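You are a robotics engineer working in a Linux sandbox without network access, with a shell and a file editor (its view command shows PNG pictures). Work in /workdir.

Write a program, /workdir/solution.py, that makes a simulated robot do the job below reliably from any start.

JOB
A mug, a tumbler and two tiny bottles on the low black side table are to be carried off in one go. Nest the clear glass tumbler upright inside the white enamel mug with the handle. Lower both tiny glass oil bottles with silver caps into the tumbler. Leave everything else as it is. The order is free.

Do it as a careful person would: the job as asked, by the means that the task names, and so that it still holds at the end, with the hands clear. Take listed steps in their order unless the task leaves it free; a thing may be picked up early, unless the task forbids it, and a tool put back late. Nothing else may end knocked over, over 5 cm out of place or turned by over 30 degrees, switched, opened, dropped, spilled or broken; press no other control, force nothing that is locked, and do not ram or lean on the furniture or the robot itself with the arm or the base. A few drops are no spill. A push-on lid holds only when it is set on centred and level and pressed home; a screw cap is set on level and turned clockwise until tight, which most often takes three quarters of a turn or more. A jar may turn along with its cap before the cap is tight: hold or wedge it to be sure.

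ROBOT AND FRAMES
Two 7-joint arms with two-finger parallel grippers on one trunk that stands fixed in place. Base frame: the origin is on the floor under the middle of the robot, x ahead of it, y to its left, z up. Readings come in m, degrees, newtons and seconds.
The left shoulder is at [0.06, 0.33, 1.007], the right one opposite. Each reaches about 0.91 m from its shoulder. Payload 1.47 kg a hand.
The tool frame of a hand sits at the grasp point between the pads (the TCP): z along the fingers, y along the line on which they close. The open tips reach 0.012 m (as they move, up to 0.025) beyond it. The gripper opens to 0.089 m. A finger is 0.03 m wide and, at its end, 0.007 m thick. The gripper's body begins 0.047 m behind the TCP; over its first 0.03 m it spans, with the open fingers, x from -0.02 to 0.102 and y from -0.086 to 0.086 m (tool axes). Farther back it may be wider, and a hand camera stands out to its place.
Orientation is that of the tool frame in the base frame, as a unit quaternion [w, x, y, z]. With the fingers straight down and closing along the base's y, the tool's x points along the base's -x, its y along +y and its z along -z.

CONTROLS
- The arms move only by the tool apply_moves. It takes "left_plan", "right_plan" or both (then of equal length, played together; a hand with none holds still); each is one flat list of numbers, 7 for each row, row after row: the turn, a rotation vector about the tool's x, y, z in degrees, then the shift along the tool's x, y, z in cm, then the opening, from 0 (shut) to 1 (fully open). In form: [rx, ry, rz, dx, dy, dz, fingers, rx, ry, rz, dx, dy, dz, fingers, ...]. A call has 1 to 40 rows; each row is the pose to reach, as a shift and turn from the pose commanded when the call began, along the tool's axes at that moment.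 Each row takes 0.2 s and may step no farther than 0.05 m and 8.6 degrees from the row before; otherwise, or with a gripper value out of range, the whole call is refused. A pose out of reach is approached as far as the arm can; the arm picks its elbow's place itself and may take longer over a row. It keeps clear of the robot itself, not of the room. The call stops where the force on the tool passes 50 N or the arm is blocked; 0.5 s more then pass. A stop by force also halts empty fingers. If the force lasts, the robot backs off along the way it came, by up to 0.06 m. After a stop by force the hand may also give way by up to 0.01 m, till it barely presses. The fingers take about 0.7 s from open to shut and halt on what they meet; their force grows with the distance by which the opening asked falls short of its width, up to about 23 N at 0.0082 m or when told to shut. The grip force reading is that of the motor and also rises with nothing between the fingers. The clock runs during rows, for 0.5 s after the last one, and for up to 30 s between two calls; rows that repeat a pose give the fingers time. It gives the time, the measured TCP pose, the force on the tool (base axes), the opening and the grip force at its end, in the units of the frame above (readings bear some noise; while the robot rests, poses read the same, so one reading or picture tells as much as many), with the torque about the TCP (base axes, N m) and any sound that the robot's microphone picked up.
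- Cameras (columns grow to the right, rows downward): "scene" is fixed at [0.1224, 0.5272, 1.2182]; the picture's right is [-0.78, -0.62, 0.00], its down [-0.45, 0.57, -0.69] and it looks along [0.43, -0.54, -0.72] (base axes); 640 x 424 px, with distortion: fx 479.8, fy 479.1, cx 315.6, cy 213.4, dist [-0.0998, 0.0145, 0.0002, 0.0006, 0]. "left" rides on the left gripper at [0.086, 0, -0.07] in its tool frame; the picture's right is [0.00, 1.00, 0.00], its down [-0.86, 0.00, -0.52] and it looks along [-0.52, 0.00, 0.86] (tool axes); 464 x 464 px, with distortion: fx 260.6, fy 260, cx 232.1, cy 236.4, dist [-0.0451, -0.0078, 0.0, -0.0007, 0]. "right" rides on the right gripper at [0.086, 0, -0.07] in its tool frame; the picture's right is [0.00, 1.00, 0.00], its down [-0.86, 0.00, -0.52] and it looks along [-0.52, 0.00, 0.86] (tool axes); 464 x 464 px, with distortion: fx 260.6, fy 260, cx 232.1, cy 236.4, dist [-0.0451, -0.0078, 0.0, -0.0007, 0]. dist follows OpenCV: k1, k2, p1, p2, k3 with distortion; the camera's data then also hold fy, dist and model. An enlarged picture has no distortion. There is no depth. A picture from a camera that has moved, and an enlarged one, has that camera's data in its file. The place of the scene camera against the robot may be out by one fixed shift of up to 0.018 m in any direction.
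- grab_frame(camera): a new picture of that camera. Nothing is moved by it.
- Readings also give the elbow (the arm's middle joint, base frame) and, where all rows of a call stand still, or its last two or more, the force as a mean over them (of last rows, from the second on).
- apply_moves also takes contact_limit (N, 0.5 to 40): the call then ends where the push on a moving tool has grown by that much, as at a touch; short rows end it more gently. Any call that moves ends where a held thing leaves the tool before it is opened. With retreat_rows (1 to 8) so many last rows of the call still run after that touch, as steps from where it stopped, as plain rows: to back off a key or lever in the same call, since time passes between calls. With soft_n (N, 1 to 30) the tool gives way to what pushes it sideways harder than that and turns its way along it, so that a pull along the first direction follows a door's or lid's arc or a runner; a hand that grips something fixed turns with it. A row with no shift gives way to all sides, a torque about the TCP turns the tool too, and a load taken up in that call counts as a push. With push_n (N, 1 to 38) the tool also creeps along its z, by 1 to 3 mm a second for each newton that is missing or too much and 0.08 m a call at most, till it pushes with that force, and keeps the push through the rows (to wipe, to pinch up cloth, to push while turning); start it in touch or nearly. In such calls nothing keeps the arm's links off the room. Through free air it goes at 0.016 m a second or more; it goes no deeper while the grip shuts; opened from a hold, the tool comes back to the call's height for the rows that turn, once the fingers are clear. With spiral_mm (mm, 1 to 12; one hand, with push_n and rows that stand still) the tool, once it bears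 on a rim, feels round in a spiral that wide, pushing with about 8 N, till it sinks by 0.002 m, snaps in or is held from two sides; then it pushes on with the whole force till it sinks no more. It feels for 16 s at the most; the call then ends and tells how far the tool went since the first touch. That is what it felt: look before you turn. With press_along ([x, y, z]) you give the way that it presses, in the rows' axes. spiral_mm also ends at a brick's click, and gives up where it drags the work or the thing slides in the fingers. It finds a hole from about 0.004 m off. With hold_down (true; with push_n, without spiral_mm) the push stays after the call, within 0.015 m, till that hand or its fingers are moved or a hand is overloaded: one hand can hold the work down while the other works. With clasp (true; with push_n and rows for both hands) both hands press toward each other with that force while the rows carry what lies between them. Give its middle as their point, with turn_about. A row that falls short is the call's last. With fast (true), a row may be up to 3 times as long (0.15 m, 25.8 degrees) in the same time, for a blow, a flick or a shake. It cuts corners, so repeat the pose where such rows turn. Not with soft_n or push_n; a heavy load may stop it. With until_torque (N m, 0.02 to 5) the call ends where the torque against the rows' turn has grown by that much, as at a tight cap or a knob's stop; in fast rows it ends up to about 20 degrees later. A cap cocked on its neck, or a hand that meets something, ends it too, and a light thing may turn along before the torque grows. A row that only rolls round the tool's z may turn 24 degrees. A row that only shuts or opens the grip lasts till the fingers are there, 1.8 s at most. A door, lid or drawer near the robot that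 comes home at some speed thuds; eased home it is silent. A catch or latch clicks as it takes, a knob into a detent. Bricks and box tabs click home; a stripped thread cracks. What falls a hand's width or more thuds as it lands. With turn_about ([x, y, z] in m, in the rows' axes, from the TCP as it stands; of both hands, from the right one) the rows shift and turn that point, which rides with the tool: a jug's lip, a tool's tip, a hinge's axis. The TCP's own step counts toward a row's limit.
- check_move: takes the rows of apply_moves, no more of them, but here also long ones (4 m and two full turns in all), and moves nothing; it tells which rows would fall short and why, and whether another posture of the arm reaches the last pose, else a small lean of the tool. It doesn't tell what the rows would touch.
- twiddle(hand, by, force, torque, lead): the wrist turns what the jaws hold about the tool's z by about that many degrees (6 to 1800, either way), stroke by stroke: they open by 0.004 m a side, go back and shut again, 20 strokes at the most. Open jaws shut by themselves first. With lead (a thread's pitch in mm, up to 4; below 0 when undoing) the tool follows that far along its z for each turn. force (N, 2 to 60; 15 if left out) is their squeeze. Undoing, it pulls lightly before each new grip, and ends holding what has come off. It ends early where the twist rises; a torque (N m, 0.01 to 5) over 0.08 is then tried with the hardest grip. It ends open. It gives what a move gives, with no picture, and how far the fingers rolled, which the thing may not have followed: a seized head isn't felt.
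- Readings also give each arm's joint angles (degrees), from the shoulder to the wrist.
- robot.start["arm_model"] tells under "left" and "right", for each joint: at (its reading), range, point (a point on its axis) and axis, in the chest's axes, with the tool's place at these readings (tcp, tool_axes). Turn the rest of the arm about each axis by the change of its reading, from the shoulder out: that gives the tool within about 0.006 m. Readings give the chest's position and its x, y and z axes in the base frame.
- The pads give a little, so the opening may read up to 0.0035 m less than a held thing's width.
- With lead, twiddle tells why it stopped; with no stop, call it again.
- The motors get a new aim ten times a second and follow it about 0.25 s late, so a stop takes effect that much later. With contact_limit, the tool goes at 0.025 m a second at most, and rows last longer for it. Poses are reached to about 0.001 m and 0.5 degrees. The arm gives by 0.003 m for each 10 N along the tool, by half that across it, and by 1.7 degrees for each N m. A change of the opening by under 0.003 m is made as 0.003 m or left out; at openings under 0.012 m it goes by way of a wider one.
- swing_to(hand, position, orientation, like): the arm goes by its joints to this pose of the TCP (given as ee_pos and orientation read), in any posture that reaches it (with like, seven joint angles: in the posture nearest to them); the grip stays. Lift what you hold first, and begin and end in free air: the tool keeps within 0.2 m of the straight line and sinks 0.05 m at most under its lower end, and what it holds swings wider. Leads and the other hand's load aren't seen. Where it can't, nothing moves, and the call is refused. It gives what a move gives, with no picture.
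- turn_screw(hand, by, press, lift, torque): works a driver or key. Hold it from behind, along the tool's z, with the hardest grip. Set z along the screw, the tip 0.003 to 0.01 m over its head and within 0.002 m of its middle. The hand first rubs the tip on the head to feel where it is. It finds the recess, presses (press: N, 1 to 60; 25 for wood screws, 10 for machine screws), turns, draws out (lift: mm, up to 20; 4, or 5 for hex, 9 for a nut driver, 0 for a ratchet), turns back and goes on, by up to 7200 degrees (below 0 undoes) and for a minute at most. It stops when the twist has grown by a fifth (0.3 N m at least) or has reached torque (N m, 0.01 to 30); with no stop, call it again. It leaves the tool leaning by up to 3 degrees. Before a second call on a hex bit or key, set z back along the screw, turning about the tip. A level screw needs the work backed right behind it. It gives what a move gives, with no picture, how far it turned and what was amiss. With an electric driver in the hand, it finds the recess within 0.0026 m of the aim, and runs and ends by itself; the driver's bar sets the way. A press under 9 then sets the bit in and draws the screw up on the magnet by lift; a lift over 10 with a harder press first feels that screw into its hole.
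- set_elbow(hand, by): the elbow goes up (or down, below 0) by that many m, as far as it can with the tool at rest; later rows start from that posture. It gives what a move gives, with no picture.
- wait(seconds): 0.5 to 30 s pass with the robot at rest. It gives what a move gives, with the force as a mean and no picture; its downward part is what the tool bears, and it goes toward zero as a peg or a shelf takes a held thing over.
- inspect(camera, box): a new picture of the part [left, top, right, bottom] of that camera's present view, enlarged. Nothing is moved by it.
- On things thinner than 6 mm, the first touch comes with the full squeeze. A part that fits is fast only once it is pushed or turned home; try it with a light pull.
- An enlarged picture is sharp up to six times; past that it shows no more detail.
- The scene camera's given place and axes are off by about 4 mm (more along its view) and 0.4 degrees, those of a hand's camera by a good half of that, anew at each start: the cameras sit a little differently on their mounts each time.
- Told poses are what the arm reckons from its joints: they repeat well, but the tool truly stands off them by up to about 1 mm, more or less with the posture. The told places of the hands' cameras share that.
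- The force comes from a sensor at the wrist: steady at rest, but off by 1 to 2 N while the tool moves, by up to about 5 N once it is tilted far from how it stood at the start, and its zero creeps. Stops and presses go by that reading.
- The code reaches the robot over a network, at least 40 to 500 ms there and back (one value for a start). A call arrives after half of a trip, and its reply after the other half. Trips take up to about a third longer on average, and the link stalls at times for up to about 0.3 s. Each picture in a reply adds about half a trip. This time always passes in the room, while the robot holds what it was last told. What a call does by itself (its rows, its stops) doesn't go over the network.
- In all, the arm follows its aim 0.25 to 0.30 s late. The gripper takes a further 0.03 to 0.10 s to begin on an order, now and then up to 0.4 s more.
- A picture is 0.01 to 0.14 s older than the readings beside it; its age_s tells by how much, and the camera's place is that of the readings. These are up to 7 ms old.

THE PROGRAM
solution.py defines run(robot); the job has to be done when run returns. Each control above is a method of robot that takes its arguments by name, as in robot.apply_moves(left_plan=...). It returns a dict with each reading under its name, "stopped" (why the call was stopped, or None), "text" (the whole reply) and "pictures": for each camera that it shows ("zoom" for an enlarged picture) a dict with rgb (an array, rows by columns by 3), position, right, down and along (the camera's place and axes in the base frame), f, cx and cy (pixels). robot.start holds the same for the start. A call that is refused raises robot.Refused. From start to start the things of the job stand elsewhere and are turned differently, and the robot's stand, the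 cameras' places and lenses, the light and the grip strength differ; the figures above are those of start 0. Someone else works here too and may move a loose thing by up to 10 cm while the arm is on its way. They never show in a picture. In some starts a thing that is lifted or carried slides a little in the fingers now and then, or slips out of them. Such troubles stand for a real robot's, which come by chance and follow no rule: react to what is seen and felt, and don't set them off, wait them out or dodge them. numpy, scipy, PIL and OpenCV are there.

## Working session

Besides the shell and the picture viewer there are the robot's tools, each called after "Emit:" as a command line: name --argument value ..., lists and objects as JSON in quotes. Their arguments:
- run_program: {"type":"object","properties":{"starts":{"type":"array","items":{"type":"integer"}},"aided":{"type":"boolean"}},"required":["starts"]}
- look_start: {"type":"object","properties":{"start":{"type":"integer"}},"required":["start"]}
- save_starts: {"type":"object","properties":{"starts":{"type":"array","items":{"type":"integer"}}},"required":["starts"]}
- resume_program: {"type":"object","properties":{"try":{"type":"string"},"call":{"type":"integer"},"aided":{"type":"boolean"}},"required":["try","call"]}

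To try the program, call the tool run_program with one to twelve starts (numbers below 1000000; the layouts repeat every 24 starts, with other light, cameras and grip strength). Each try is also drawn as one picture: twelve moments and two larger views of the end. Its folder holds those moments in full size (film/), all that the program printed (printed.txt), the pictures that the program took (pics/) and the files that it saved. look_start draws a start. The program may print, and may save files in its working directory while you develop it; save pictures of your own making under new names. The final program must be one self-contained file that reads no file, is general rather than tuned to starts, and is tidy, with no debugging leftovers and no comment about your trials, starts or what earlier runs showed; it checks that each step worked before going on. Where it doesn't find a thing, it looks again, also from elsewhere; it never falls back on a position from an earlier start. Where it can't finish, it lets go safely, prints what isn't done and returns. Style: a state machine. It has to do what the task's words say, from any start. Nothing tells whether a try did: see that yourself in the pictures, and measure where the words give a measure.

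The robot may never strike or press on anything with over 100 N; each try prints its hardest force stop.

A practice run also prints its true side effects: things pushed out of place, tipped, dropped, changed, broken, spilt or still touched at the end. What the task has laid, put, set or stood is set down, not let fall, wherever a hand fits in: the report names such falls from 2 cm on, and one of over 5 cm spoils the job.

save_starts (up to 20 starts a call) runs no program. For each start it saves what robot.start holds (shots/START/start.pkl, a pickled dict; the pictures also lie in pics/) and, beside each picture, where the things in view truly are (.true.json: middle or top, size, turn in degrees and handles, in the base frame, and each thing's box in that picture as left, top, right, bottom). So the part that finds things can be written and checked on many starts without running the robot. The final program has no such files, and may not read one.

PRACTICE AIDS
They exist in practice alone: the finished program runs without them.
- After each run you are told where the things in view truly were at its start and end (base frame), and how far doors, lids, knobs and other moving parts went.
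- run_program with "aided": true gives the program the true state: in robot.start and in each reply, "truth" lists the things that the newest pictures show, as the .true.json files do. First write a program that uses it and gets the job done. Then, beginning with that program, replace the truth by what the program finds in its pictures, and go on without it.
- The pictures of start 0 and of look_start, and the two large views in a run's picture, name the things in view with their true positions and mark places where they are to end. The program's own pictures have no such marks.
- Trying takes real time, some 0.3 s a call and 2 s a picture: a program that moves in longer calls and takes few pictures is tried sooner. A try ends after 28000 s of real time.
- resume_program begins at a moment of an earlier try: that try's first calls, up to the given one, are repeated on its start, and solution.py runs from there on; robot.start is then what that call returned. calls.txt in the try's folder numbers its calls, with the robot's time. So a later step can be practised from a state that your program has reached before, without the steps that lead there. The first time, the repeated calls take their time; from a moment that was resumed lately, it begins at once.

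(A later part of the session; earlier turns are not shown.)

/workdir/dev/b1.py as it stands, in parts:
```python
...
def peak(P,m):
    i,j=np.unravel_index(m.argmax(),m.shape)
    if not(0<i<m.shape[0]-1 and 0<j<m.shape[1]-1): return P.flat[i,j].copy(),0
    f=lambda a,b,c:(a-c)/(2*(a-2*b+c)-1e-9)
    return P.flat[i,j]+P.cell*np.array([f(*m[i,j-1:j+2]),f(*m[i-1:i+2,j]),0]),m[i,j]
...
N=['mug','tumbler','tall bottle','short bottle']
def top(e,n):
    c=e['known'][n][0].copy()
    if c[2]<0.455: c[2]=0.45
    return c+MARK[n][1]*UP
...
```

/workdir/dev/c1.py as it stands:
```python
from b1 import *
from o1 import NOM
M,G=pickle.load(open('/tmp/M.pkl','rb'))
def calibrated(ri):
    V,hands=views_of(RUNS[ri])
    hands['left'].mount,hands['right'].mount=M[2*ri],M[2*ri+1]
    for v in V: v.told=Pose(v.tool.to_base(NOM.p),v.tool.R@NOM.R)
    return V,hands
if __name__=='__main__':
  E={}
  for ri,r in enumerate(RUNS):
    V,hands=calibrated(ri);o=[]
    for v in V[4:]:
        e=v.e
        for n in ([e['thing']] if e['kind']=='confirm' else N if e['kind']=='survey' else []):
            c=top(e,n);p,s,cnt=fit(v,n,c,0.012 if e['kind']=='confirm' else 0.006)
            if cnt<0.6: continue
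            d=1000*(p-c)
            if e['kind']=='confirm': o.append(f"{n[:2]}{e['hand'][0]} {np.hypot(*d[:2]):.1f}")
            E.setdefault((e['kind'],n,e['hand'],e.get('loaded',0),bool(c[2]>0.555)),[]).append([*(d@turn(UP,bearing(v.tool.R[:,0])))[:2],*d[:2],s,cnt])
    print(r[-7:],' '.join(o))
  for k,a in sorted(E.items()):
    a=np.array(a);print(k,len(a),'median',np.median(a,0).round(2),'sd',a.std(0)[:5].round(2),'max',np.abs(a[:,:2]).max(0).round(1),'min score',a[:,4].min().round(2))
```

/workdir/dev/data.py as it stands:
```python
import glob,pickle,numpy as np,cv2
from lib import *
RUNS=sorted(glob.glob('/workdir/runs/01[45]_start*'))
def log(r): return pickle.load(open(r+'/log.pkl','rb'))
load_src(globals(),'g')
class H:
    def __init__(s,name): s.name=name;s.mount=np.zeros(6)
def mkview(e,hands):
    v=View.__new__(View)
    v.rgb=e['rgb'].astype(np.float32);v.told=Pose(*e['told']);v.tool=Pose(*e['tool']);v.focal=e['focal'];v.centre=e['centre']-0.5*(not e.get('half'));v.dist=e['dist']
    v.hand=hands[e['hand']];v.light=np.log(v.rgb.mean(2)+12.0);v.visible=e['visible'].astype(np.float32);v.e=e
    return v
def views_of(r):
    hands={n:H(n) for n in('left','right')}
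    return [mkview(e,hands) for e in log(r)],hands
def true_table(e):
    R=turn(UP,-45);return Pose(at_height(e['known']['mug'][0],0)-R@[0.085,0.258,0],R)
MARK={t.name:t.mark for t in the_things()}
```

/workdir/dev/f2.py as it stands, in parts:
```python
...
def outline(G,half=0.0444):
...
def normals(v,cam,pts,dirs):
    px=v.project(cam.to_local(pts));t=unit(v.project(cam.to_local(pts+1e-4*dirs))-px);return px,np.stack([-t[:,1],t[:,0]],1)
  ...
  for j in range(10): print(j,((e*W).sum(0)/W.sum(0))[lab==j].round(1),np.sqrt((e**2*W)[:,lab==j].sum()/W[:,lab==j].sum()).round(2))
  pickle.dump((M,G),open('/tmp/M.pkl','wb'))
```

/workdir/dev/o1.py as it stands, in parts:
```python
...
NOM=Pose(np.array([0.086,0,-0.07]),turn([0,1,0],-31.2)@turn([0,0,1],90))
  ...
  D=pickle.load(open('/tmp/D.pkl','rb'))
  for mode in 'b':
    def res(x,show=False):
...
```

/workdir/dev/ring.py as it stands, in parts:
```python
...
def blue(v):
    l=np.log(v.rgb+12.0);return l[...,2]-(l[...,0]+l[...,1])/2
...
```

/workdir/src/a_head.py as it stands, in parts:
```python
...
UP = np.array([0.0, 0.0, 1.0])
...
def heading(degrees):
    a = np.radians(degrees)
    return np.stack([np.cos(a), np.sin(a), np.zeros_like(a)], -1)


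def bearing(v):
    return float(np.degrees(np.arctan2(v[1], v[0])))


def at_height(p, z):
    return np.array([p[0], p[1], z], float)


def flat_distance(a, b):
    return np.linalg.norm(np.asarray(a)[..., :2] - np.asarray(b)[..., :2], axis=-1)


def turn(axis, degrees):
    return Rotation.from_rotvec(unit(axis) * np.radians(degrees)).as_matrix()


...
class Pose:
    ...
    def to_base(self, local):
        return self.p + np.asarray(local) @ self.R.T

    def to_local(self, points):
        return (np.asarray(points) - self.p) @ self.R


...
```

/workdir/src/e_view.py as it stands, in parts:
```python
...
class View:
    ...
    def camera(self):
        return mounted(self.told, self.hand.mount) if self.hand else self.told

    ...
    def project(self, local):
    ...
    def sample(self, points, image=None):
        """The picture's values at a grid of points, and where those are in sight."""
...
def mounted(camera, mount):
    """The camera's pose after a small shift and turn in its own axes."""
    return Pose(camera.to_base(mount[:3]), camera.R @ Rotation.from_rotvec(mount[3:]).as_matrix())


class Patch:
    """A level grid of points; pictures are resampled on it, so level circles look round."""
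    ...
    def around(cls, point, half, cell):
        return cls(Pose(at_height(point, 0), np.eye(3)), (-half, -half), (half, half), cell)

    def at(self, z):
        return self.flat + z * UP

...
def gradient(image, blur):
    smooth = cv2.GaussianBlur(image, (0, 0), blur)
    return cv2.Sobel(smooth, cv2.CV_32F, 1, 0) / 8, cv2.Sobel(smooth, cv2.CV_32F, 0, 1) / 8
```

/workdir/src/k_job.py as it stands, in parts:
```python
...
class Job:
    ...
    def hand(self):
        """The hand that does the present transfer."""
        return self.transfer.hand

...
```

View /workdir/dev/sheet.jpg

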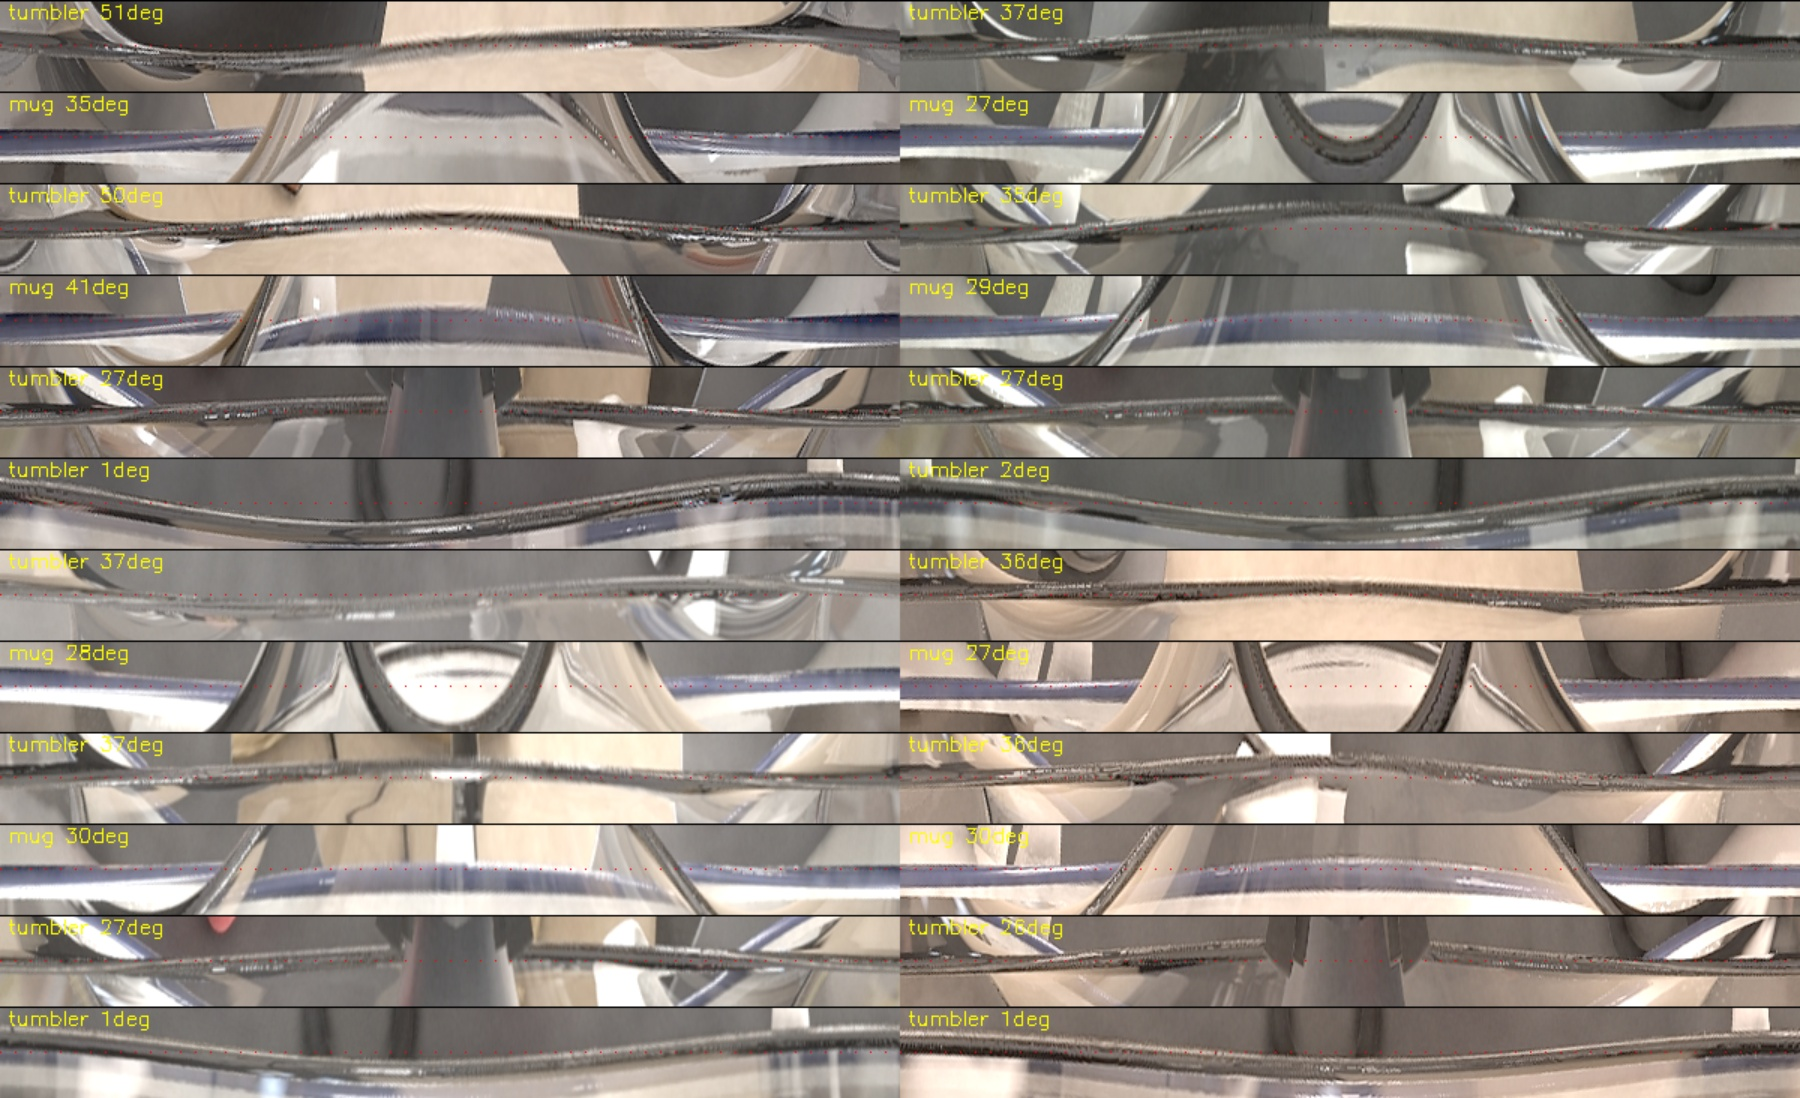

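```bash
cd /workdir/dev; cat > r2.py <<'EOF'
from c1 import *
def sat(x,k): return x/(abs(x)+k)
def ring2(view,image,patch,z,radii,resp,blur,n=48):
    m=int(max(radii)/patch.cell)+2
    h,w=patch.flat.shape[:2]
    wide=Patch(patch.frame,patch.low-m*patch.cell,patch.low+(np.array([w,h])-1+m)*patch.cell,patch.cell)
    im,seen=view.sample(wide.at(z),image);seen=seen.astype(np.float32)
    if blur: im=cv2.GaussianBlur(im,(0,0),blur/patch.cell)
    mid=(np.array(im.shape[::-1])-1)/2
    D=heading(np.arange(n)*360/n)[:,:2]/patch.cell
    cut=lambda I,k:np.array([cv2.getRectSubPix(I,(w,h),tuple(mid+d*k)) for d in D])
    s=cut(seen,radii[-1])
    return (s*resp(*[cut(im,k) for k in radii])).mean(0),s.mean(0)
def two(R,w,d,k): return (R-w-d,R-w+d,R+w-d,R+w+d),lambda a,b,c,e:(sat(abs(a-b),k)+sat(abs(c-e),k))/2
def two_s(R,w,d,k,p): return (R-w-d,R-w+d,R+w-d,R+w+d),lambda a,b,c,e:(sat(np.maximum(a-b,p*(b-a)),k)+sat(np.maximum(e-c,p*(c-e)),k))/2
def val(R,w,k,q): return (R-w,R,R+w),lambda a,b,c:sat((a+c)/2-b-q*abs(a-c)/2,k)
ALL=[calibrated(ri)[0] for ri in range(12)]
def test(name,variants,h,kinds=('confirm',),img=lambda v:v.light):
  for lab,(radii,resp),blur in variants:
    E={}
    for V in ALL:
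      for v in V:
        e=v.e
        if e['kind'] in kinds and e['thing']==name:
            c=top(e,name)+(h-MARK[name][1])*UP;P=Patch.around(c,0.009,0.0003)
            m,cnt=ring2(v,img(v),P,c[2],radii,resp,blur);p,s=peak(P,m);d=1000*(at_height(p,c[2])-c)
            q=v.camera.p-c;steep=np.hypot(*q[:2])<0.2*q[2]
            E.setdefault('held' if e['kind']=='held' else 'down' if steep else 'load' if e['loaded'] else v.hand.name+' nest'*int(c[2]>0.555),[]).append([*(d@turn(UP,bearing(v.tool.R[:,0])))[:2],*d[:2],s,m[flat_distance(P.flat,p)>0.005].max()])
    print(lab)
    for k,a in sorted(E.items()):
        a=np.array(a);print(f'   {k:10}',len(a),'med',np.median(a,0).round(2),'sd',a.std(0)[:4].round(2),'max',np.abs(a[:,:2]).max(0).round(1),'min',a[:,4].min().round(2),'ratio',(a[:,4]/a[:,5]).min().round(2))
if __name__=='__main__':
  test('tumbler',[('two .0387',two(0.0387,0.0013,0.0004,0.08),0.00025),('two k.03',two(0.0387,0.0013,0.0004,0.03),0.00025),('two s',two_s(0.0387,0.0013,0.0004,0.05,0.4),0.00025),('two s .039',two_s(0.0391,0.0012,0.0004,0.05,0.4),0.00025),('val',val(0.0387,0.002,0.05,0.8),0.0003)],0.0907)
EOF
python3 r2.py
```

```text
two .0387
   down       24 med [0.58 0.37 0.44 0.51 0.76 0.45] sd [0.99 0.62 0.77 1.15] max [3.5 1.5] min 0.72 ratio 1.55
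   left       15 med [ 0.28  0.03 -0.29  0.02  0.67  0.43] sd [1.44 0.35 0.76 1.28] max [3.2 0.7] min 0.58 ratio 1.23
   left nest  12 med [ 0.92 -0.05 -0.34  0.68  0.67  0.44] sd [1.12 0.67 0.95 1.07] max [2.7 1.1] min 0.64 ratio 1.31
   load       24 med [1.16 0.12 0.51 0.61 0.55 0.41] sd [0.69 0.46 0.43 1.21] max [2.9 1.2] min 0.51 ratio 1.16
two k.03
   down       24 med [0.51 0.37 0.31 0.42 0.88 0.61] sd [0.98 0.59 0.71 1.14] max [3.5 1.6] min 0.86 ratio 1.36
   left       15 med [ 0.43 -0.05 -0.21  0.18  0.8   0.59] sd [1.24 0.37 0.73 1.12] max [3.1 0.7] min 0.74 ratio 1.25
   left nest  12 med [ 0.72 -0.04 -0.37  0.5   0.82  0.59] sd [1.11 0.66 0.89 1.04] max [2.9 1.1] min 0.78 ratio 1.22
   load       24 med [1.14 0.11 0.48 0.61 0.65 0.54] sd [0.69 0.47 0.43 1.23] max [2.8 1.2] min 0.62 ratio 1.08
two s
   down       24 med [0.76 0.44 0.55 0.51 0.73 0.46] sd [1.   0.6  0.79 1.06] max [3.2 1.6] min 0.68 ratio 1.4
   left       15 med [ 1.04  0.05 -0.08 -0.33  0.7   0.42] sd [1.32 0.41 0.81 1.22] max [3.2 0.7] min 0.59 ratio 1.23
   left nest  12 med [ 1.15 -0.08  0.34  0.79  0.69  0.44] sd [1.   0.62 0.87 1.13] max [2.7 1.1] min 0.65 ratio 1.29
   load       24 med [ 1.35 -0.02  0.59  0.64  0.57  0.42] sd [0.64 0.46 0.44 1.26] max [2.8 1.2] min 0.54 ratio 1.22
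two s .039
   down       24 med [ 0.62 -0.09  0.72  0.25  0.67  0.47] sd [1.28 0.8  0.84 1.37] max [3.4 2.3] min 0.61 ratio 1.21
   left       15 med [ 0.07  0.16  0.01 -0.14  0.71  0.41] sd [1.14 0.36 0.65 1.13] max [3.7 0.6] min 0.6 ratio 1.49
   left nest  12 med [ 0.46  0.03 -0.15  0.07  0.7   0.44] sd [1.19 0.61 0.64 1.26] max [3.5 1. ] min 0.68 ratio 1.45
   load       24 med [0.88 0.15 0.4  0.54 0.55 0.42] sd [0.69 0.47 0.45 0.96] max [2.1 1. ] min 0.49 ratio 1.09
val
   down       24 med [ 1.48 -1.41  1.7  -0.15  0.26 -0.09] sd [1.1  1.48 0.74 1.49] max [3.  2.5] min 0.18 ratio -4.39
   left       15 med [ 0.91 -0.32  0.21 -0.12  0.26 -0.05] sd [1.72 1.09 1.44 1.42] max [3.6 3.4] min -0.01 ratio -16.52
   left nest  12 med [ 1.31 -0.35  0.23  0.98  0.25 -0.06] sd [1.41 0.61 1.07 1.28] max [2.8 1.4] min 0.17 ratio -164.51
   load       24 med [ 1.83 -0.12  1.01  1.    0.41 -0.02] sd [0.64 0.53 0.52 1.54] max [2.8 1.2] min 0.24 ratio -159.9
```

```bash
cd /workdir/dev; cat > r3.py <<'EOF'
from r2 import *
SP={'tumbler':(two(0.0388,0.0013,0.0004,0.06),0.0907,lambda v:v.light,0.00025),'mug':(val(0.043,0.003,0.08,0.3),0.079,lambda v:-blue(v),0.0003)}
for n in('tall bottle','short bottle'): SP[n]=(((0.0067-0.0008,0.0067+0.0008),lambda a,b:sat(a-b,0.5)),MARK[n][1],lambda v:v.light,0.0003)
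def measure(v,n,half=0.009):
    (radii,resp),h,img,blur=SP[n];c=top(v.e,n)+(h-MARK[n][1])*UP;P=Patch.around(c,half,0.0003)
    m,cnt=ring2(v,img(v),P,c[2],radii,resp,blur);p,s=peak(P,m);return at_height(p,c[2]),c,s
if __name__=='__main__':
  D=[]
  for ri,V in enumerate(ALL):
    o={'left':[],'right':[]}
    for v in V:
        e=v.e
        if e['kind'] in('confirm',):
            n=e['thing'];p,c,s=measure(v,n);d=1000*(p-c)@turn(UP,bearing(v.tool.R[:,0]));q=v.camera.p-c
            o[e['hand']].append(f"{n[:2]}{np.degrees(np.arctan2(np.hypot(*q[:2]),q[2])):.0f}:{d[0]:.1f},{d[1]:.1f}")
            l=v.camera.to_local(p)
            D.append(dict(run=ri,hand=e['hand'],n=n,c=c,d=l[:2]/l[2],told=e['told'],tool=e['tool'],s=s,loaded=e['loaded'],yaw=e['known'][n][2]))
    for i,h in enumerate(o): print(RUNS[ri][-7:],h[0],(1000*M[2*ri+i]).round(1),' '.join(o[h]))
  pickle.dump(D,open('/tmp/D.pkl','wb'))
EOF
python3 r3.py; sed -i "s/for mode in 'b'/for mode in 'ab'/" o1.py; python3 o1.py | head -28
```

```text
_start0 l [ 2.6 -0.6 -2.3  2.7  1.1 -0. ] tu37:0.7,-0.4 tu37:-0.0,0.3 mu27:-0.1,-1.8 tu36:-1.4,-0.8 mu29:1.5,-1.3 ta35:1.9,1.6 tu28:2.6,0.9 tu1:2.7,1.4 sh30:2.4,1.0 tu37:2.2,1.0 tu1:3.5,0.7
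_start0 r [ 1.5 -0.9  0.6 -0.9 -1.6 -0.9] ta14:-0.1,0.3 ta15:-0.2,0.8 sh13:0.1,-0.7 sh13:0.1,0.2
start21 l [-1.6 -0.1 -2.4 -1.5 -0.   0.3] tu37:0.2,-0.2 mu27:-0.2,0.3 tu37:1.1,0.0 mu30:1.9,1.2 ta35:1.3,0.9 tu27:0.7,-0.1 tu1:0.4,0.4 sh30:1.0,0.5 tu36:1.4,0.8 tu0:0.5,0.5
start21 r [-2.   0.7  3.9 -3.6 -2.2 -0.3] ta15:0.4,0.6 ta14:0.8,0.3 sh14:0.9,0.3 sh14:0.5,0.0
_start3 l [-1.3 -0.5  0.6  0.4 -1.1  0.2] tu37:-0.8,0.6 tu37:-1.3,0.3 mu27:0.9,2.4 tu38:1.4,0.2 mu31:2.2,1.9 ta35:0.1,1.7 tu28:0.8,0.0 tu0:-0.1,0.7 sh30:2.3,-0.0 tu37:1.3,0.1 tu0:-0.5,1.4
_start3 r [ 3.4 -1.3  2.6  2.3  2.1 -4.6] ta14:0.9,-0.7 ta14:0.9,0.7 sh13:0.9,-0.3 sh12:1.0,0.2
_start9 l [ 0.2 -2.2 -4.8  8.6  0.9 -1.1] tu31:3.2,0.1 tu51:1.3,-0.0 mu35:1.3,-1.1 tu51:3.4,-0.5 mu42:3.5,-2.1 ta36:2.2,1.3 tu28:1.7,1.2 tu1:2.1,0.6 sh30:3.6,1.3 tu37:1.9,0.5 tu1:2.2,0.6
_start9 r [ 2.2 -2.3 -4.5  2.7  0.9 -7.5] ta13:1.5,1.2 ta14:0.2,0.4 sh2:0.0,-1.2 sh3:-0.6,1.0
start10 l [ 1.2 -1.4 -0.2  3.   4.1  4.2] tu51:-1.5,0.3 mu35:0.6,-0.5 tu50:0.6,0.2 mu41:0.8,0.6 ta35:1.5,0.2 tu28:0.4,0.2 tu1:0.4,-0.4 sh30:0.5,0.6 tu37:1.3,-0.7 tu1:0.4,-0.4
start10 r [-1.7 -0.4  0.1  0.7 -1.1  2. ] ta15:-0.0,0.4 ta14:0.6,0.2 sh13:1.1,-1.1 sh14:0.4,0.4
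start11 l [ 3.1 -0.7 -4.1  4.6  7.8  1.6] tu37:0.3,-0.8 mu27:0.8,-0.4 tu37:-0.4,-0.9 mu30:1.4,-0.1 ta35:1.9,-0.5 tu27:1.2,-0.6 tu1:2.0,0.4 sh30:0.5,-0.5 tu37:1.9,-0.1 tu1:1.6,0.1
start11 r [ 1.8  0.2 -1.1 -0.1 -1.  -1. ] ta15:0.9,1.4 ta15:0.2,0.2 sh14:0.3,0.6 sh14:0.3,0.3
start14 l [ 0.5 -3.1  3.4  0.9  1.   1.4] tu39:1.6,-0.1 mu28:2.3,1.0 tu38:1.0,0.6 mu31:2.5,0.5 ta36:1.0,0.3 tu29:0.9,0.2 tu0:1.0,-0.3 sh31:1.3,0.9 tu38:0.8,-0.0 tu1:0.1,-0.9
start14 r [  1.1   1.2   2.1 -11.3   2.8   0.3] ta15:0.9,-0.9 ta16:-0.2,0.3 sh14:-0.0,-0.6 sh14:-0.1,-0.0
start19 l [ 0.5  0.1  1.3 -0.4 -0.4  0.7] tu37:-0.4,-0.4 mu27:0.7,0.6 tu36:-1.3,-1.2 mu30:1.5,-0.1 ta35:1.3,-0.7 tu27:1.1,0.4 tu1:0.6,0.5 sh30:0.7,0.0 tu36:1.4,0.0 tu1:0.7,0.4
start19 r [-1.7 -1.3  5.3 -0.9 -1.3  0.9] ta14:0.2,1.0 ta14:0.3,1.2 sh13:0.2,-0.5 sh13:0.5,0.8
_start2 l [ 1.   0.8  0.5 -1.5 -0.5  1.1] tu36:0.4,0.2 mu27:0.9,1.2 tu37:0.7,0.4 mu30:2.5,1.3 ta35:1.0,1.2 tu27:0.8,0.1 tu1:-0.1,-0.1 sh29:1.9,-0.5 tu37:1.1,-0.0 tu1:0.2,1.1
_start2 r [ 1.9  0.5 -1.6 -5.2  5.  -0.4] ta15:0.1,0.9 ta15:0.3,-0.1 sh14:1.2,0.4 sh14:-0.2,0.7
start23 l [-0.8  0.  -5.4  3.2 -3.4 -2.2] tu37:0.8,0.3 mu27:1.1,1.4 tu37:0.5,1.0 mu30:3.0,2.1 ta35:1.9,1.8 tu28:0.5,0.3 tu1:0.2,0.3 sh30:1.9,-1.3 tu36:1.9,0.7 tu1:1.8,0.3
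start23 r [ 0.9 -0.2 -2.6  0.6  1.1  0.9] ta15:1.4,0.7 ta15:1.8,0.8 sh13:1.6,1.3 sh13:0.6,0.8
_start4 l [-1.9  1.6 -1.7 -1.7 -2.9 -0.4] tu36:-1.4,-0.5 mu27:0.4,1.3 tu36:0.8,-0.6 mu30:1.9,1.5 ta34:0.4,0.3 tu27:0.6,-0.5 tu1:0.7,0.3 sh29:2.5,-0.4 tu36:1.1,-0.1 tu0:0.7,-0.4
_start4 r [-1.5 -2.8 -0.9  4.8 -3.9 -1. ] ta14:0.8,0.6 ta14:0.8,0.1 sh12:1.3,0.7 sh12:1.4,0.4
_start6 l [-0.8 -0.2 -1.3 -1.  -1.7 -1.9] tu37:0.9,0.1 mu27:-0.4,0.8 tu36:1.0,0.5 mu30:1.1,0.4 ta34:0.1,1.2 tu27:-0.2,0.2 tu0:0.1,0.0 sh13:0.9,-0.9 sh14:0.5,0.3 sh30:1.4,-0.4 tu36:-0.2,0.1 tu0:-0.5,-0.5
_start6 r [ 0.1  1.8 -2.2 -1.1  1.1 -1.8] ta16:0.9,0.5 ta15:0.6,-0.4
a rms 0.66 dz [-0.3  0.5 -0.1 -0.7] mean mount [ 0.6  0.1 -0.6  0.2  0.4 -0.1] [1.9 1.6 1.8 1.  0.8 0.8]
   ('tumbler', 'left', False, False) 15 [-0.34 -0.23 -0.48 -0.16] [0.55 1.   1.01 0.45]
   ('mug', 'left', True, False) 12 [-0.78  0.4  -0.65  0.07] [0.28 0.86 0.53 0.94]
   ('tumbler', 'left', False, True) 36 [-0.01 -0.08 -0.1  -0.16] [0.49 0.46 0.53 0.38]
   ('mug', 'left', False, False) 12 [-0.32  0.75  0.65  0.21] [0.82 0.64 0.56 0.98]
   ('tall bottle', 'right', False, False) 24 [-0.09  0.15  0.01  0.16] [0.32 0.31 0.25 0.37]
   ('tall bottle', 'left', False, False) 12 [-0.69  0.18  0.06  0.27] [0.49 0.71 0.77 0.75]
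   ('tumbler', 'left', True, True) 24 [ 0.25 -0.15  0.37 -0.17] [0.5  0.52 0.46 0.47]
   ('short bottle', 'right', False, False) 22 [-0.04 -0.24 -0.02 -0.2 ] [0.3  0.66 0.27 0.68]
   ('short bottle', 'left', False, False) 14 [-0.35  0.16  0.09  0.25] [0.93 0.74 0.84 0.89]
b rms 0.66 dz [ 0.   1.   0.3 -0.3] mean mount [ 0.6  0.4 -0.7  0.   0.5  0.1] [1.8 1.4 1.9 0.9 0.8 1.4]
   ('tumbler', 'left', False, False) 15 [-0.04 -0.36 -0.5  -0.3 ] [0.49 0.89 0.88 0.22]
   ('mug', 'left', True, False) 12 [-0.64  0.56 -0.64  0.15] [0.37 1.02 0.74 0.95]
   ('tumbler', 'left', False, True) 36 [-0.02 -0.07 -0.1  -0.1 ] [0.5  0.6  0.61 0.47]
   ('mug', 'left', False, False) 12 [-0.5   0.77  0.57  0.24] [0.8  0.55 0.54 1.06]
   ('tall bottle', 'right', False, False) 24 [-0.11  0.09 -0.04  0.14] [0.39 0.43 0.37 0.44]
   ('tall bottle', 'left', False, False) 12 [-0.28  0.3  -0.02  0.5 ] [0.58 0.66 0.58 0.59]
   ('tumbler', 'left', True, True) 24 [ 0.29 -0.02  0.37 -0.08] [0.48 0.67 0.61 0.5 ]
   ('short bottle', 'right', False, False) 22 [ 0.05 -0.19  0.06 -0.15] [0.42 0.52 0.39 0.56]
   ('short bottle', 'left', False, False) 14 [-0.02 -0.31  0.15 -0.2 ] [0.62 0.84 0.65 0.84]
_start0 mug True [0.4673 0.2817 0.529 ] [-0.9  2.7] 0.45 135.0
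_start9 mug False [0.5035 0.3889 0.529 ] [-2.4  0.1] 0.52 136.0
_start0 tumbler False [0.467  0.28   0.5607] [-0.5  2.2] 0.76 58.0
_start9 mug True [0.5023 0.3887 0.529 ] [-0.6  2. ] 0.42 135.0
start23 short bottle False [0.459 0.075 0.478] [ 0.1 -2. ] 0.39 -90.0
start19 tumbler False [0.36   0.389  0.5617] [-0.5 -1.9] 0.7 -98.0
start23 mug False [0.4677 0.2821 0.529 ] [-1.1  1.6] 0.5 137.0
_start4 tumbler False [0.396  0.044  0.5407] [-0.5 -1.8] 0.75 147.0
```

```bash
cd /workdir/dev; cat > f3.py <<'EOF'
from f2 import *
D=pickle.load(open('/tmp/D.pkl','rb'))
def calib(v,m,pts,dirs,knee,blur):
    px,nrm=normals(v,NOM,pts,dirs);gx,gy=gradient(m,blur);best=np.zeros(3)
    for span in(0.008,0.0012,0.0003):
        st=best+span*np.array(list(itertools.product(np.linspace(-1,1,21),repeat=3)))*[1,1,1.6]
        p=v.project(NOM.to_local(pts)-st[:,None]).astype(np.float32);g=cv2.remap(gx,p[...,0],p[...,1],2)*nrm[:,0]+cv2.remap(gy,p[...,0],p[...,1],2)*nrm[:,1]
        s=(g/(abs(g)+knee)).mean(-1);best=st[s.argmax()]
    return np.r_[best,0,0,0],s.max()
def errs(M,off=np.zeros(3),dz=np.zeros(4)):
    er=[]
    for o in D:
        T=Pose(*o['tool']);c0=mounted(NOM,M[2*o['run']+int(o['hand']=='right')]);cam=Pose(T.to_base(c0.p+off),T.R@c0.R);c=o['c']+dz[N.index(o['n'])]*UP
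        d=cam.R@[*o['d'],1];p=cam.p+d*(c[2]-cam.p[2])/d[2];er.append(((p-c)@turn(UP,bearing(T.R[:,0])))[:2])
    return 1000*np.array(er)
def report(lab,M):
    r=least_squares(lambda x:np.r_[errs(M,x[:3],x[3:]).ravel(),x[3:]*2000],np.zeros(7),x_scale=.001);e=errs(M,r.x[:3],r.x[3:])
    print(lab,'raw mean',errs(M).mean(0).round(2),'off',(1000*r.x).round(2),'sd',e.std(0).round(2),'max',abs(e).max(0).round(1),'mount mean',(1000*M.mean(0)[:3]).round(2))
if __name__=='__main__':
  M,G=pickle.load(open('/tmp/M.pkl','rb'));report('lsq6',M)
  pts,dirs,lab=outline(G)
  for knee,blur,use in((5,1.0,range(5)),(15,1.0,range(5)),(15,1.5,range(5)),(15,1.0,(0,2,3,4)),(15,1.0,(2,3,4))):
    k=np.isin(lab%5,use);R=[calib(v,m,pts[k],dirs[k],knee,blur) for v,m in sets];M2=np.array([a for a,b in R]);report(f'{knee} {blur} {tuple(use)} min {min(b for a,b in R):.2f}',M2)
EOF
python3 f3.py
```

```text
lsq6 raw mean [0.89 0.27] off [-0.92  0.27 -0.01 -0.49  0.25 -0.33 -0.66] sd [0.89 0.74] max [2.6 2.4] mount mean [ 0.37 -0.45 -0.62]
5 1.0 (0, 1, 2, 3, 4) min 0.36 raw mean [1.   0.25] off [-0.75  0.25 -0.6  -0.35  0.38 -0.25 -0.57] sd [0.86 0.73] max [2.9 2.4] mount mean [ 0.46 -0.65 -0.39]
15 1.0 (0, 1, 2, 3, 4) min 0.20 raw mean [0.92 0.26] off [-0.74  0.27 -0.5  -0.32  0.42 -0.2  -0.53] sd [0.84 0.73] max [2.7 2.4] mount mean [ 0.45 -0.59 -0.46]
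15 1.5 (0, 1, 2, 3, 4) min 0.16 raw mean [0.92 0.25] off [-0.69  0.25 -0.61 -0.28  0.46 -0.17 -0.51] sd [0.85 0.73] max [2.9 2.4] mount mean [ 0.45 -0.6  -0.38]
15 1.0 (0, 2, 3, 4) min 0.25 raw mean [0.9  0.26] off [-0.7   0.26 -0.53 -0.32  0.42 -0.19 -0.53] sd [0.85 0.73] max [2.7 2.4] mount mean [ 0.45 -0.57 -0.44]
15 1.0 (2, 3, 4) min 0.23 raw mean [0.91 0.25] off [-0.73  0.25 -0.46 -0.37  0.36 -0.23 -0.58] sd [0.86 0.73] max [2.6 2.3] mount mean [ 0.45 -0.56 -0.45]
```

```bash
cd /workdir/dev; sed -i "s/v.centre=e\['centre'\]-0.5\*(not e.get('half'))/v.centre=e['centre']/" data.py; python3 f2.py | sed -n 4p; python3 r3.py >/dev/null; python3 f3.py; python3 c1.py | grep survey
```

```text
[15.   13.18  9.83 10.88 14.16 10.86] rms 0.29 [ 0.4 -0.4 -0.6 -0.1  1.3 -0.4] [1.6 1.3 2.7 3.7 2.8 2.3]
lsq6 raw mean [0.93 0.13] off [-0.95  0.13  0.   -0.51  0.2  -0.31 -0.65] sd [0.89 0.74] max [2.6 2.4] mount mean [ 0.45 -0.43 -0.59]
5 1.0 (0, 1, 2, 3, 4) min 0.36 raw mean [1.07 0.15] off [-0.84  0.15 -0.54 -0.38  0.32 -0.23 -0.57] sd [0.87 0.73] max [2.9 2.3] mount mean [ 0.67 -0.61 -0.36]
15 1.0 (0, 1, 2, 3, 4) min 0.20 raw mean [0.99 0.16] off [-0.81  0.16 -0.47 -0.35  0.37 -0.18 -0.53] sd [0.86 0.73] max [2.8 2.3] mount mean [ 0.65 -0.55 -0.43]
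15 1.5 (0, 1, 2, 3, 4) min 0.16 raw mean [0.99 0.15] off [-0.78  0.15 -0.54 -0.31  0.41 -0.15 -0.5 ] sd [0.87 0.73] max [2.9 2.4] mount mean [ 0.66 -0.55 -0.36]
15 1.0 (0, 2, 3, 4) min 0.24 raw mean [0.96 0.16] off [-0.79  0.16 -0.46 -0.35  0.37 -0.18 -0.53] sd [0.85 0.73] max [2.7 2.3] mount mean [ 0.65 -0.52 -0.41]
15 1.0 (2, 3, 4) min 0.23 raw mean [0.97 0.14] off [-0.81  0.15 -0.39 -0.42  0.28 -0.23 -0.59] sd [0.86 0.73] max [2.7 2.3] mount mean [ 0.66 -0.51 -0.43]
('survey', 'mug', 'left', 0, False) 30 median [ 0.53  0.63 -0.38  0.82  0.44  1.  ] sd [1.59 0.91 1.09 1.28 0.07] max [4.6 3.2] min score 0.31
('survey', 'mug', 'right', 0, False) 2 median [ 3.16  0.49 -1.25  2.94  0.24  0.67] sd [0.59 0.   0.15 0.57 0.  ] max [3.8 0.5] min score 0.24
('survey', 'short bottle', 'left', 0, False) 23 median [ 1.67 -0.79 -1.31 -0.1   0.46  1.  ] sd [1.99 1.9  1.95 2.11 0.14] max [6.3 4.6] min score 0.0
('survey', 'short bottle', 'right', 0, False) 45 median [ 1.34  0.12 -0.72  1.14  0.5   1.  ] sd [1.73 1.37 1.72 1.76 0.06] max [6.2 3.1] min score 0.34
('survey', 'tall bottle', 'left', 0, False) 32 median [ 1.24 -0.19 -1.19  0.24  0.51  1.  ] sd [2.2  1.64 1.65 1.87 0.12] max [6.1 3.9] min score 0.0
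('survey', 'tall bottle', 'right', 0, False) 45 median [ 1.08  0.17 -0.31  0.56  0.56  1.  ] sd [1.35 1.25 1.38 1.45 0.05] max [4.2 2.8] min score 0.44
('survey', 'tumbler', 'left', 0, False) 38 median [0.96 0.83 0.91 0.2  0.45 1.  ] sd [1.75 1.32 1.71 1.69 0.17] max [6.2 4. ] min score 0.18
('survey', 'tumbler', 'right', 0, False) 35 median [ 1.06 -0.33  1.64 -0.08  0.42  1.  ] sd [1.99 1.7  1.53 1.83 0.21] max [6.2 3.9] min score 0.0
```

```bash
cd /workdir/dev; cat > mkM.py <<'EOF'
from f3 import *
M,G=pickle.load(open('/tmp/M.pkl','rb'));pts,dirs,lab=outline(G);k=np.isin(lab%5,(0,2,3,4))
M2=np.array([calib(v,m,pts[k]+[-.0008,.00015,-.00045],dirs[k],15,1.0)[0] for v,m in sets]);report('final',M2)
pickle.dump((M2,G),open('/tmp/M2.pkl','wb'))
EOF
python3 mkM.py; sed -i "s#/tmp/M.pkl#/tmp/M2.pkl#" c1.py
cat > w4.py <<'EOF'
from r2 import *
def stack(view,image,patch,z,radii,n):
    m=int(max(radii)/patch.cell)+2
    h,w=patch.flat.shape[:2]
    wide=Patch(patch.frame,patch.low-m*patch.cell,patch.low+(np.array([w,h])-1+m)*patch.cell,patch.cell)
    im,seen=view.sample(wide.at(z),image);seen=seen.astype(np.float32)
    mid=(np.array(im.shape[::-1])-1)/2
    D=heading(np.arange(n)*360/n)[:,:2]/patch.cell
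    cut=lambda I,k:np.array([cv2.getRectSubPix(I,(w,h),tuple(mid+d*k)) for d in D])
    return [cut(im,k) for k in radii],cut(seen,radii[-1])
def v1(a,b,c): return sat(np.sort(a,0)[1]-np.sort(np.minimum(b,c),0)[-2],0.3)
def v2(a,b,c): return sat(np.sort(a,0)[1]-np.sort(b,0)[-3],0.3)
def v3(a,b,c): return sat(np.sort(a,0)[1]-np.sort(c,0)[-2],0.3)
def v4(a,b,c): return sat(np.sort(a,0)[1]-np.maximum(np.sort(b,0)[-6],np.sort(c,0)[-3]),0.3)
def v5(a,b,c): return sat(np.sort(a,0)[1]-np.maximum(np.sort(b,0)[-6],np.sort(c,0)[-2]),0.15)
if __name__=='__main__':
 for ri,V in enumerate(ALL):
    S=[v for v in V if v.e['kind']=='survey'][:6];T=true_table(S[0].e);kn=S[0].e['known']
    P=Patch(T,(0.0,0.0),(0.55,0.40),0.00125);out=[]
    st={z:[stack(v,v.light,P,z,(0.0038,0.010,0.015),16) for v in S] for z in(0.5,0.478)}
    dt,ds=(flat_distance(P.flat,kn[n][0]) for n in N[2:])
    for f in(v1,v2,v3,v4,v5):
        t,s=(sum(ndimage.maximum_filter(np.maximum(f(*a),0)*b.min(0),5) for a,b in st[z]) for z in st)
        oth=np.minimum(dt,ds)>0.025;k=np.argmax(np.maximum(t,s)*oth)
        out.append(f"{t[dt<.005].max():.1f}/{s[dt<.02].max():.1f} {s[ds<.005].max():.1f}/{t[ds<.02].max():.1f} {np.maximum(t,s)[oth].max():.1f}@{T.to_local(P.flat.reshape(-1,3)[k])[0]:.2f},{T.to_local(P.flat.reshape(-1,3)[k])[1]:.2f}")
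    print(RUNS[ri][-7:],' | '.join(out))
EOF
python3 w4.py
```

```text
final raw mean [-0.06  0.01] off [ 0.01  0.01  0.   -0.34  0.37 -0.18 -0.53] sd [0.85 0.73] max [2.8 2.3] mount mean [ 0.79  0.4  -0.41]
_start0 3.5/3.1 2.8/2.2 3.1@0.39,0.32 | 3.0/2.5 1.8/1.1 2.4@0.39,0.30 | 3.5/3.1 2.8/2.2 2.8@0.39,0.30 | 3.2/2.7 2.4/1.7 2.7@0.39,0.30 | 3.8/3.3 3.0/2.1 3.1@0.39,0.30
start21 3.6/2.9 2.9/2.9 3.6@0.41,0.30 | 3.1/1.9 2.1/2.2 2.4@0.39,0.30 | 3.5/2.9 2.9/2.9 2.9@0.39,0.30 | 3.3/2.6 2.6/2.7 2.8@0.39,0.30 | 3.8/3.1 3.2/3.2 3.2@0.39,0.30
_start3 3.0/2.8 3.0/2.9 3.0@0.39,0.30 | 2.9/1.5 2.3/2.1 2.5@0.39,0.30 | 3.0/2.8 3.0/2.9 2.8@0.39,0.30 | 2.9/2.1 2.7/2.7 2.8@0.39,0.30 | 3.3/2.5 3.2/3.1 3.1@0.39,0.30
_start9 4.2/3.4 3.4/2.9 3.8@0.39,0.30 | 3.9/2.6 2.7/2.2 3.3@0.39,0.30 | 4.0/3.4 3.4/2.9 3.6@0.39,0.30 | 4.1/3.4 3.1/2.7 3.5@0.39,0.30 | 4.6/4.0 3.6/3.2 4.1@0.39,0.30
start10 3.7/3.2 3.4/2.9 3.8@0.39,0.30 | 3.3/2.3 2.6/1.9 3.2@0.39,0.30 | 3.4/3.0 3.0/2.9 3.6@0.39,0.30 | 3.4/2.8 2.9/2.7 3.5@0.39,0.30 | 3.8/3.3 3.2/3.1 3.9@0.39,0.30
start11 3.5/2.9 2.8/2.8 3.8@0.39,0.30 | 3.2/1.9 2.1/2.0 3.1@0.39,0.30 | 3.3/2.9 2.8/2.8 3.7@0.39,0.30 | 3.4/2.7 2.6/2.7 3.5@0.39,0.30 | 3.7/3.2 3.1/3.1 4.1@0.39,0.30
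start14 3.1/3.0 2.9/2.5 3.1@0.39,0.30 | 2.9/2.7 2.2/1.3 2.5@0.39,0.30 | 3.0/3.0 2.9/2.5 2.9@0.39,0.30 | 3.0/2.9 2.5/2.0 2.9@0.39,0.30 | 3.4/3.3 3.1/2.5 3.2@0.39,0.30
start19 3.3/3.3 3.0/2.8 3.9@0.39,0.30 | 3.0/2.2 2.2/1.8 3.1@0.39,0.30 | 3.2/3.1 2.9/2.8 3.7@0.39,0.30 | 3.3/2.7 2.9/2.6 3.5@0.39,0.30 | 3.6/3.2 3.1/3.1 4.1@0.39,0.30
_start2 3.1/3.0 2.9/2.8 3.6@0.41,0.30 | 2.9/2.4 2.3/2.0 2.7@0.39,0.30 | 3.1/3.0 2.9/2.7 2.9@0.39,0.30 | 3.0/2.9 2.5/2.4 2.9@0.39,0.30 | 3.4/3.3 3.1/3.0 3.3@0.39,0.30
start23 3.7/2.9 3.0/2.7 3.6@0.41,0.30 | 3.5/2.2 2.3/1.9 2.5@0.39,0.30 | 3.4/2.8 3.0/2.7 2.8@0.39,0.30 | 3.4/2.7 2.7/2.5 2.9@0.41,0.30 | 3.9/3.1 3.2/2.9 3.2@0.39,0.30
_start4 3.7/3.2 3.0/2.7 3.7@0.41,0.30 | 3.3/2.7 2.3/2.0 2.7@0.39,0.30 | 3.4/3.1 3.0/2.7 2.9@0.39,0.30 | 3.5/3.0 2.6/2.5 3.0@0.39,0.30 | 3.9/3.6 3.1/2.9 3.3@0.39,0.30
_start6 3.8/3.3 3.4/2.9 3.1@0.39,0.30 | 3.6/1.7 2.7/2.3 2.5@0.39,0.30 | 3.7/3.2 3.2/2.9 2.4@0.39,0.30 | 3.7/2.8 3.1/2.8 2.9@0.39,0.30 | 4.3/3.3 3.6/3.2 2.8@0.39,0.30
```

```bash
cd /workdir/dev; cat > w5.py <<'EOF'
from w4 import *
def u1(a,b,c): return sat(np.sort(a,0)[1]-np.sort(b,0)[-3],0.3)
def u2(a,b,c): return sat(np.sort(a,0)[1]-np.maximum(np.sort(b,0)[-6],np.sort(c,0)[-2]),0.3)
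def u3(a,b,c): return np.minimum(sat(a-b,0.3).mean(0),sat(a.mean(0)-np.sort(c,0)[-2],0.15))
def u4(a,b,c): return sat(a-b,0.3).mean(0)*np.clip((a.mean(0)-np.sort(c,0)[-2])/0.4,0,1)
for radii in((0.0038,0.010,0.015),(0.005,0.0085,0.015)):
 for ri,V in enumerate(ALL):
    S=[v for v in V if v.e['kind']=='survey'][:6];T=true_table(S[0].e);kn=S[0].e['known']
    P=Patch(T,(0.0,0.0),(0.55,0.40),0.00125);out=[];L=T.to_local(P.flat);ok=(L[...,1]<0.27)|((L[...,0]<0.26)&(L[...,1]<0.33))
    st={z:[stack(v,v.light,P,z,radii,16) for v in S] for z in(0.5,0.478)}
    dt,ds=(flat_distance(P.flat,kn[n][0]) for n in N[2:])
    for f in(u1,u2,u3,u4):
        t,s=(sum(np.maximum(f(*a),0)*b.min(0) for a,b in st[z]) for z in st)
        oth=(np.minimum(dt,ds)>0.025)&ok;k=np.argmax(np.maximum(t,s)*oth)
        out.append(f"{t[dt<.005].max():.1f}/{s[dt<.02].max():.1f} {s[ds<.005].max():.1f}/{t[ds<.02].max():.1f} {np.maximum(t,s)[oth].max():.1f}@{L.reshape(-1,3)[k][0]:.2f},{L.reshape(-1,3)[k][1]:.2f}")
    print(RUNS[ri][-7:],' | '.join(out))
 print()
EOF
python3 w5.py
```

```text
_start0 2.3/1.2 1.3/0.8 0.4@0.51,0.18 | 2.6/1.8 2.0/1.3 0.6@0.02,0.26 | 3.3/2.6 2.5/1.3 1.1@0.25,0.15 | 3.3/2.4 2.4/1.3 0.6@0.01,0.26
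start21 2.6/1.2 2.0/1.3 0.5@0.02,0.26 | 2.8/1.4 2.5/1.7 0.7@0.26,0.04 | 2.9/2.0 2.7/2.2 1.4@0.26,0.05 | 2.9/1.6 2.7/2.2 0.7@0.26,0.04
_start3 2.7/0.7 2.0/1.3 0.6@0.02,0.26 | 2.8/1.3 2.5/1.4 0.7@0.01,0.25 | 3.0/1.6 2.8/2.2 1.1@0.49,0.26 | 3.0/1.6 2.8/2.0 0.7@0.01,0.26
_start9 3.1/1.8 2.2/1.1 0.7@0.43,0.03 | 3.4/2.0 2.6/1.4 0.7@0.43,0.03 | 4.0/2.5 2.8/2.3 1.4@0.47,0.24 | 3.7/2.3 2.8/2.1 0.9@0.47,0.24
start10 3.1/1.2 1.8/1.3 0.5@0.16,0.07 | 3.1/1.4 2.5/1.5 0.6@0.02,0.25 | 3.6/2.1 2.8/2.0 1.3@0.53,0.22 | 3.4/2.0 2.6/1.8 0.7@0.02,0.26
start11 2.5/1.3 1.8/1.2 0.5@0.02,0.26 | 2.9/1.5 2.4/1.7 0.6@0.02,0.25 | 3.3/2.3 2.6/2.3 1.1@0.53,0.22 | 3.1/2.1 2.6/2.1 0.7@0.01,0.26
start14 2.8/1.2 2.1/1.1 0.6@0.52,0.21 | 2.8/1.8 2.3/1.3 0.7@0.21,0.12 | 3.0/2.5 2.7/1.4 1.0@0.12,0.27 | 3.0/2.4 2.6/1.4 0.7@0.52,0.21
start19 2.9/1.1 1.9/1.3 0.5@0.02,0.26 | 2.9/1.4 2.5/1.5 0.7@0.02,0.26 | 3.4/2.3 3.3/2.2 1.4@0.22,0.07 | 3.2/2.2 3.0/1.9 0.7@0.02,0.26
_start2 2.6/1.2 1.8/1.2 0.7@0.18,0.14 | 2.9/1.5 2.4/1.4 0.7@0.20,0.13 | 3.0/2.0 2.6/1.8 1.1@0.54,0.23 | 3.0/2.0 2.6/1.5 0.7@0.01,0.26
start23 3.0/1.1 1.5/1.3 0.6@0.27,0.11 | 3.0/1.3 2.1/1.5 0.8@0.13,0.10 | 3.6/2.0 2.5/1.9 1.1@0.18,0.11 | 3.5/1.8 2.4/1.6 0.8@0.27,0.11
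_start4 2.9/1.5 2.1/1.2 0.5@0.02,0.26 | 2.9/1.5 2.5/1.4 0.7@0.02,0.26 | 3.1/2.0 2.8/1.9 1.2@0.24,0.04 | 3.1/2.0 2.8/1.5 0.7@0.02,0.26
_start6 3.1/0.9 2.1/1.3 0.7@0.02,0.26 | 3.1/1.4 2.6/1.7 1.2@0.02,0.26 | 3.5/1.8 3.3/2.2 1.4@0.52,0.22 | 3.3/1.8 3.2/1.9 1.4@0.02,0.26

_start0 1.0/0.7 0.4/0.4 0.2@0.02,0.26 | 1.6/1.0 0.9/1.0 0.4@0.01,0.26 | 2.7/2.0 1.9/1.1 0.8@0.23,0.15 | 2.7/1.8 1.9/1.1 0.5@0.01,0.26
start21 1.6/0.6 1.0/0.6 0.3@0.02,0.26 | 2.4/0.7 2.1/1.1 0.5@0.01,0.25 | 2.6/1.4 2.3/1.7 0.9@0.26,0.04 | 2.6/1.2 2.3/1.6 0.6@0.01,0.25
_start3 1.7/0.6 1.0/0.8 0.4@0.02,0.25 | 2.2/0.7 1.6/1.2 0.6@0.01,0.25 | 2.6/1.1 2.4/1.7 0.7@0.50,0.27 | 2.6/1.1 2.4/1.5 0.6@0.01,0.25
_start9 1.1/0.6 0.8/0.5 0.3@0.43,0.03 | 2.1/1.0 1.3/0.9 0.6@0.02,0.26 | 3.3/1.7 2.4/1.8 1.1@0.47,0.24 | 3.2/1.7 2.4/1.3 0.6@0.43,0.03
start10 1.8/0.6 1.0/1.0 0.3@0.02,0.26 | 2.5/0.8 1.6/1.2 0.5@0.02,0.25 | 3.2/1.6 2.2/1.4 0.8@0.53,0.22 | 2.9/1.5 2.2/1.3 0.5@0.02,0.26
start11 1.3/0.5 0.7/0.6 0.3@0.02,0.25 | 2.0/1.2 1.7/1.1 0.6@0.02,0.25 | 2.9/1.7 2.1/1.7 0.8@0.47,0.24 | 2.6/1.5 2.0/1.5 0.6@0.01,0.26
start14 1.3/0.6 0.9/0.6 0.3@0.01,0.26 | 2.2/0.9 1.4/0.6 0.6@0.21,0.12 | 2.6/1.9 2.2/1.2 0.7@0.29,0.14 | 2.6/1.7 2.1/1.2 0.6@0.01,0.26
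start19 1.9/0.5 1.2/0.7 0.3@0.02,0.26 | 2.4/0.6 1.6/1.2 0.6@0.02,0.26 | 3.0/1.6 2.8/1.7 0.9@0.22,0.08 | 2.8/1.6 2.5/1.4 0.6@0.02,0.26
_start2 1.2/0.6 1.2/0.6 0.6@0.18,0.14 | 2.4/1.0 1.5/0.9 0.6@0.21,0.13 | 2.5/1.4 2.2/1.4 0.6@0.21,0.13 | 2.5/1.4 2.0/1.2 0.6@0.01,0.26
start23 1.2/0.6 0.7/1.0 0.3@0.02,0.26 | 1.7/0.7 1.0/1.1 0.5@0.01,0.25 | 2.9/1.3 1.9/1.3 0.8@0.15,0.09 | 2.8/1.2 1.9/1.3 0.6@0.26,0.11
_start4 1.6/0.9 1.1/0.6 0.4@0.10,0.00 | 2.4/1.1 1.8/0.8 0.6@0.02,0.26 | 2.8/1.5 2.4/1.3 0.8@0.18,0.07 | 2.8/1.5 2.4/1.2 0.6@0.02,0.26
_start6 1.2/0.6 0.7/1.1 0.3@0.51,0.20 | 2.0/0.6 1.6/1.4 0.5@0.01,0.26 | 2.8/1.4 2.7/1.6 1.1@0.01,0.26 | 2.7/1.4 2.5/1.6 1.1@0.01,0.26
```

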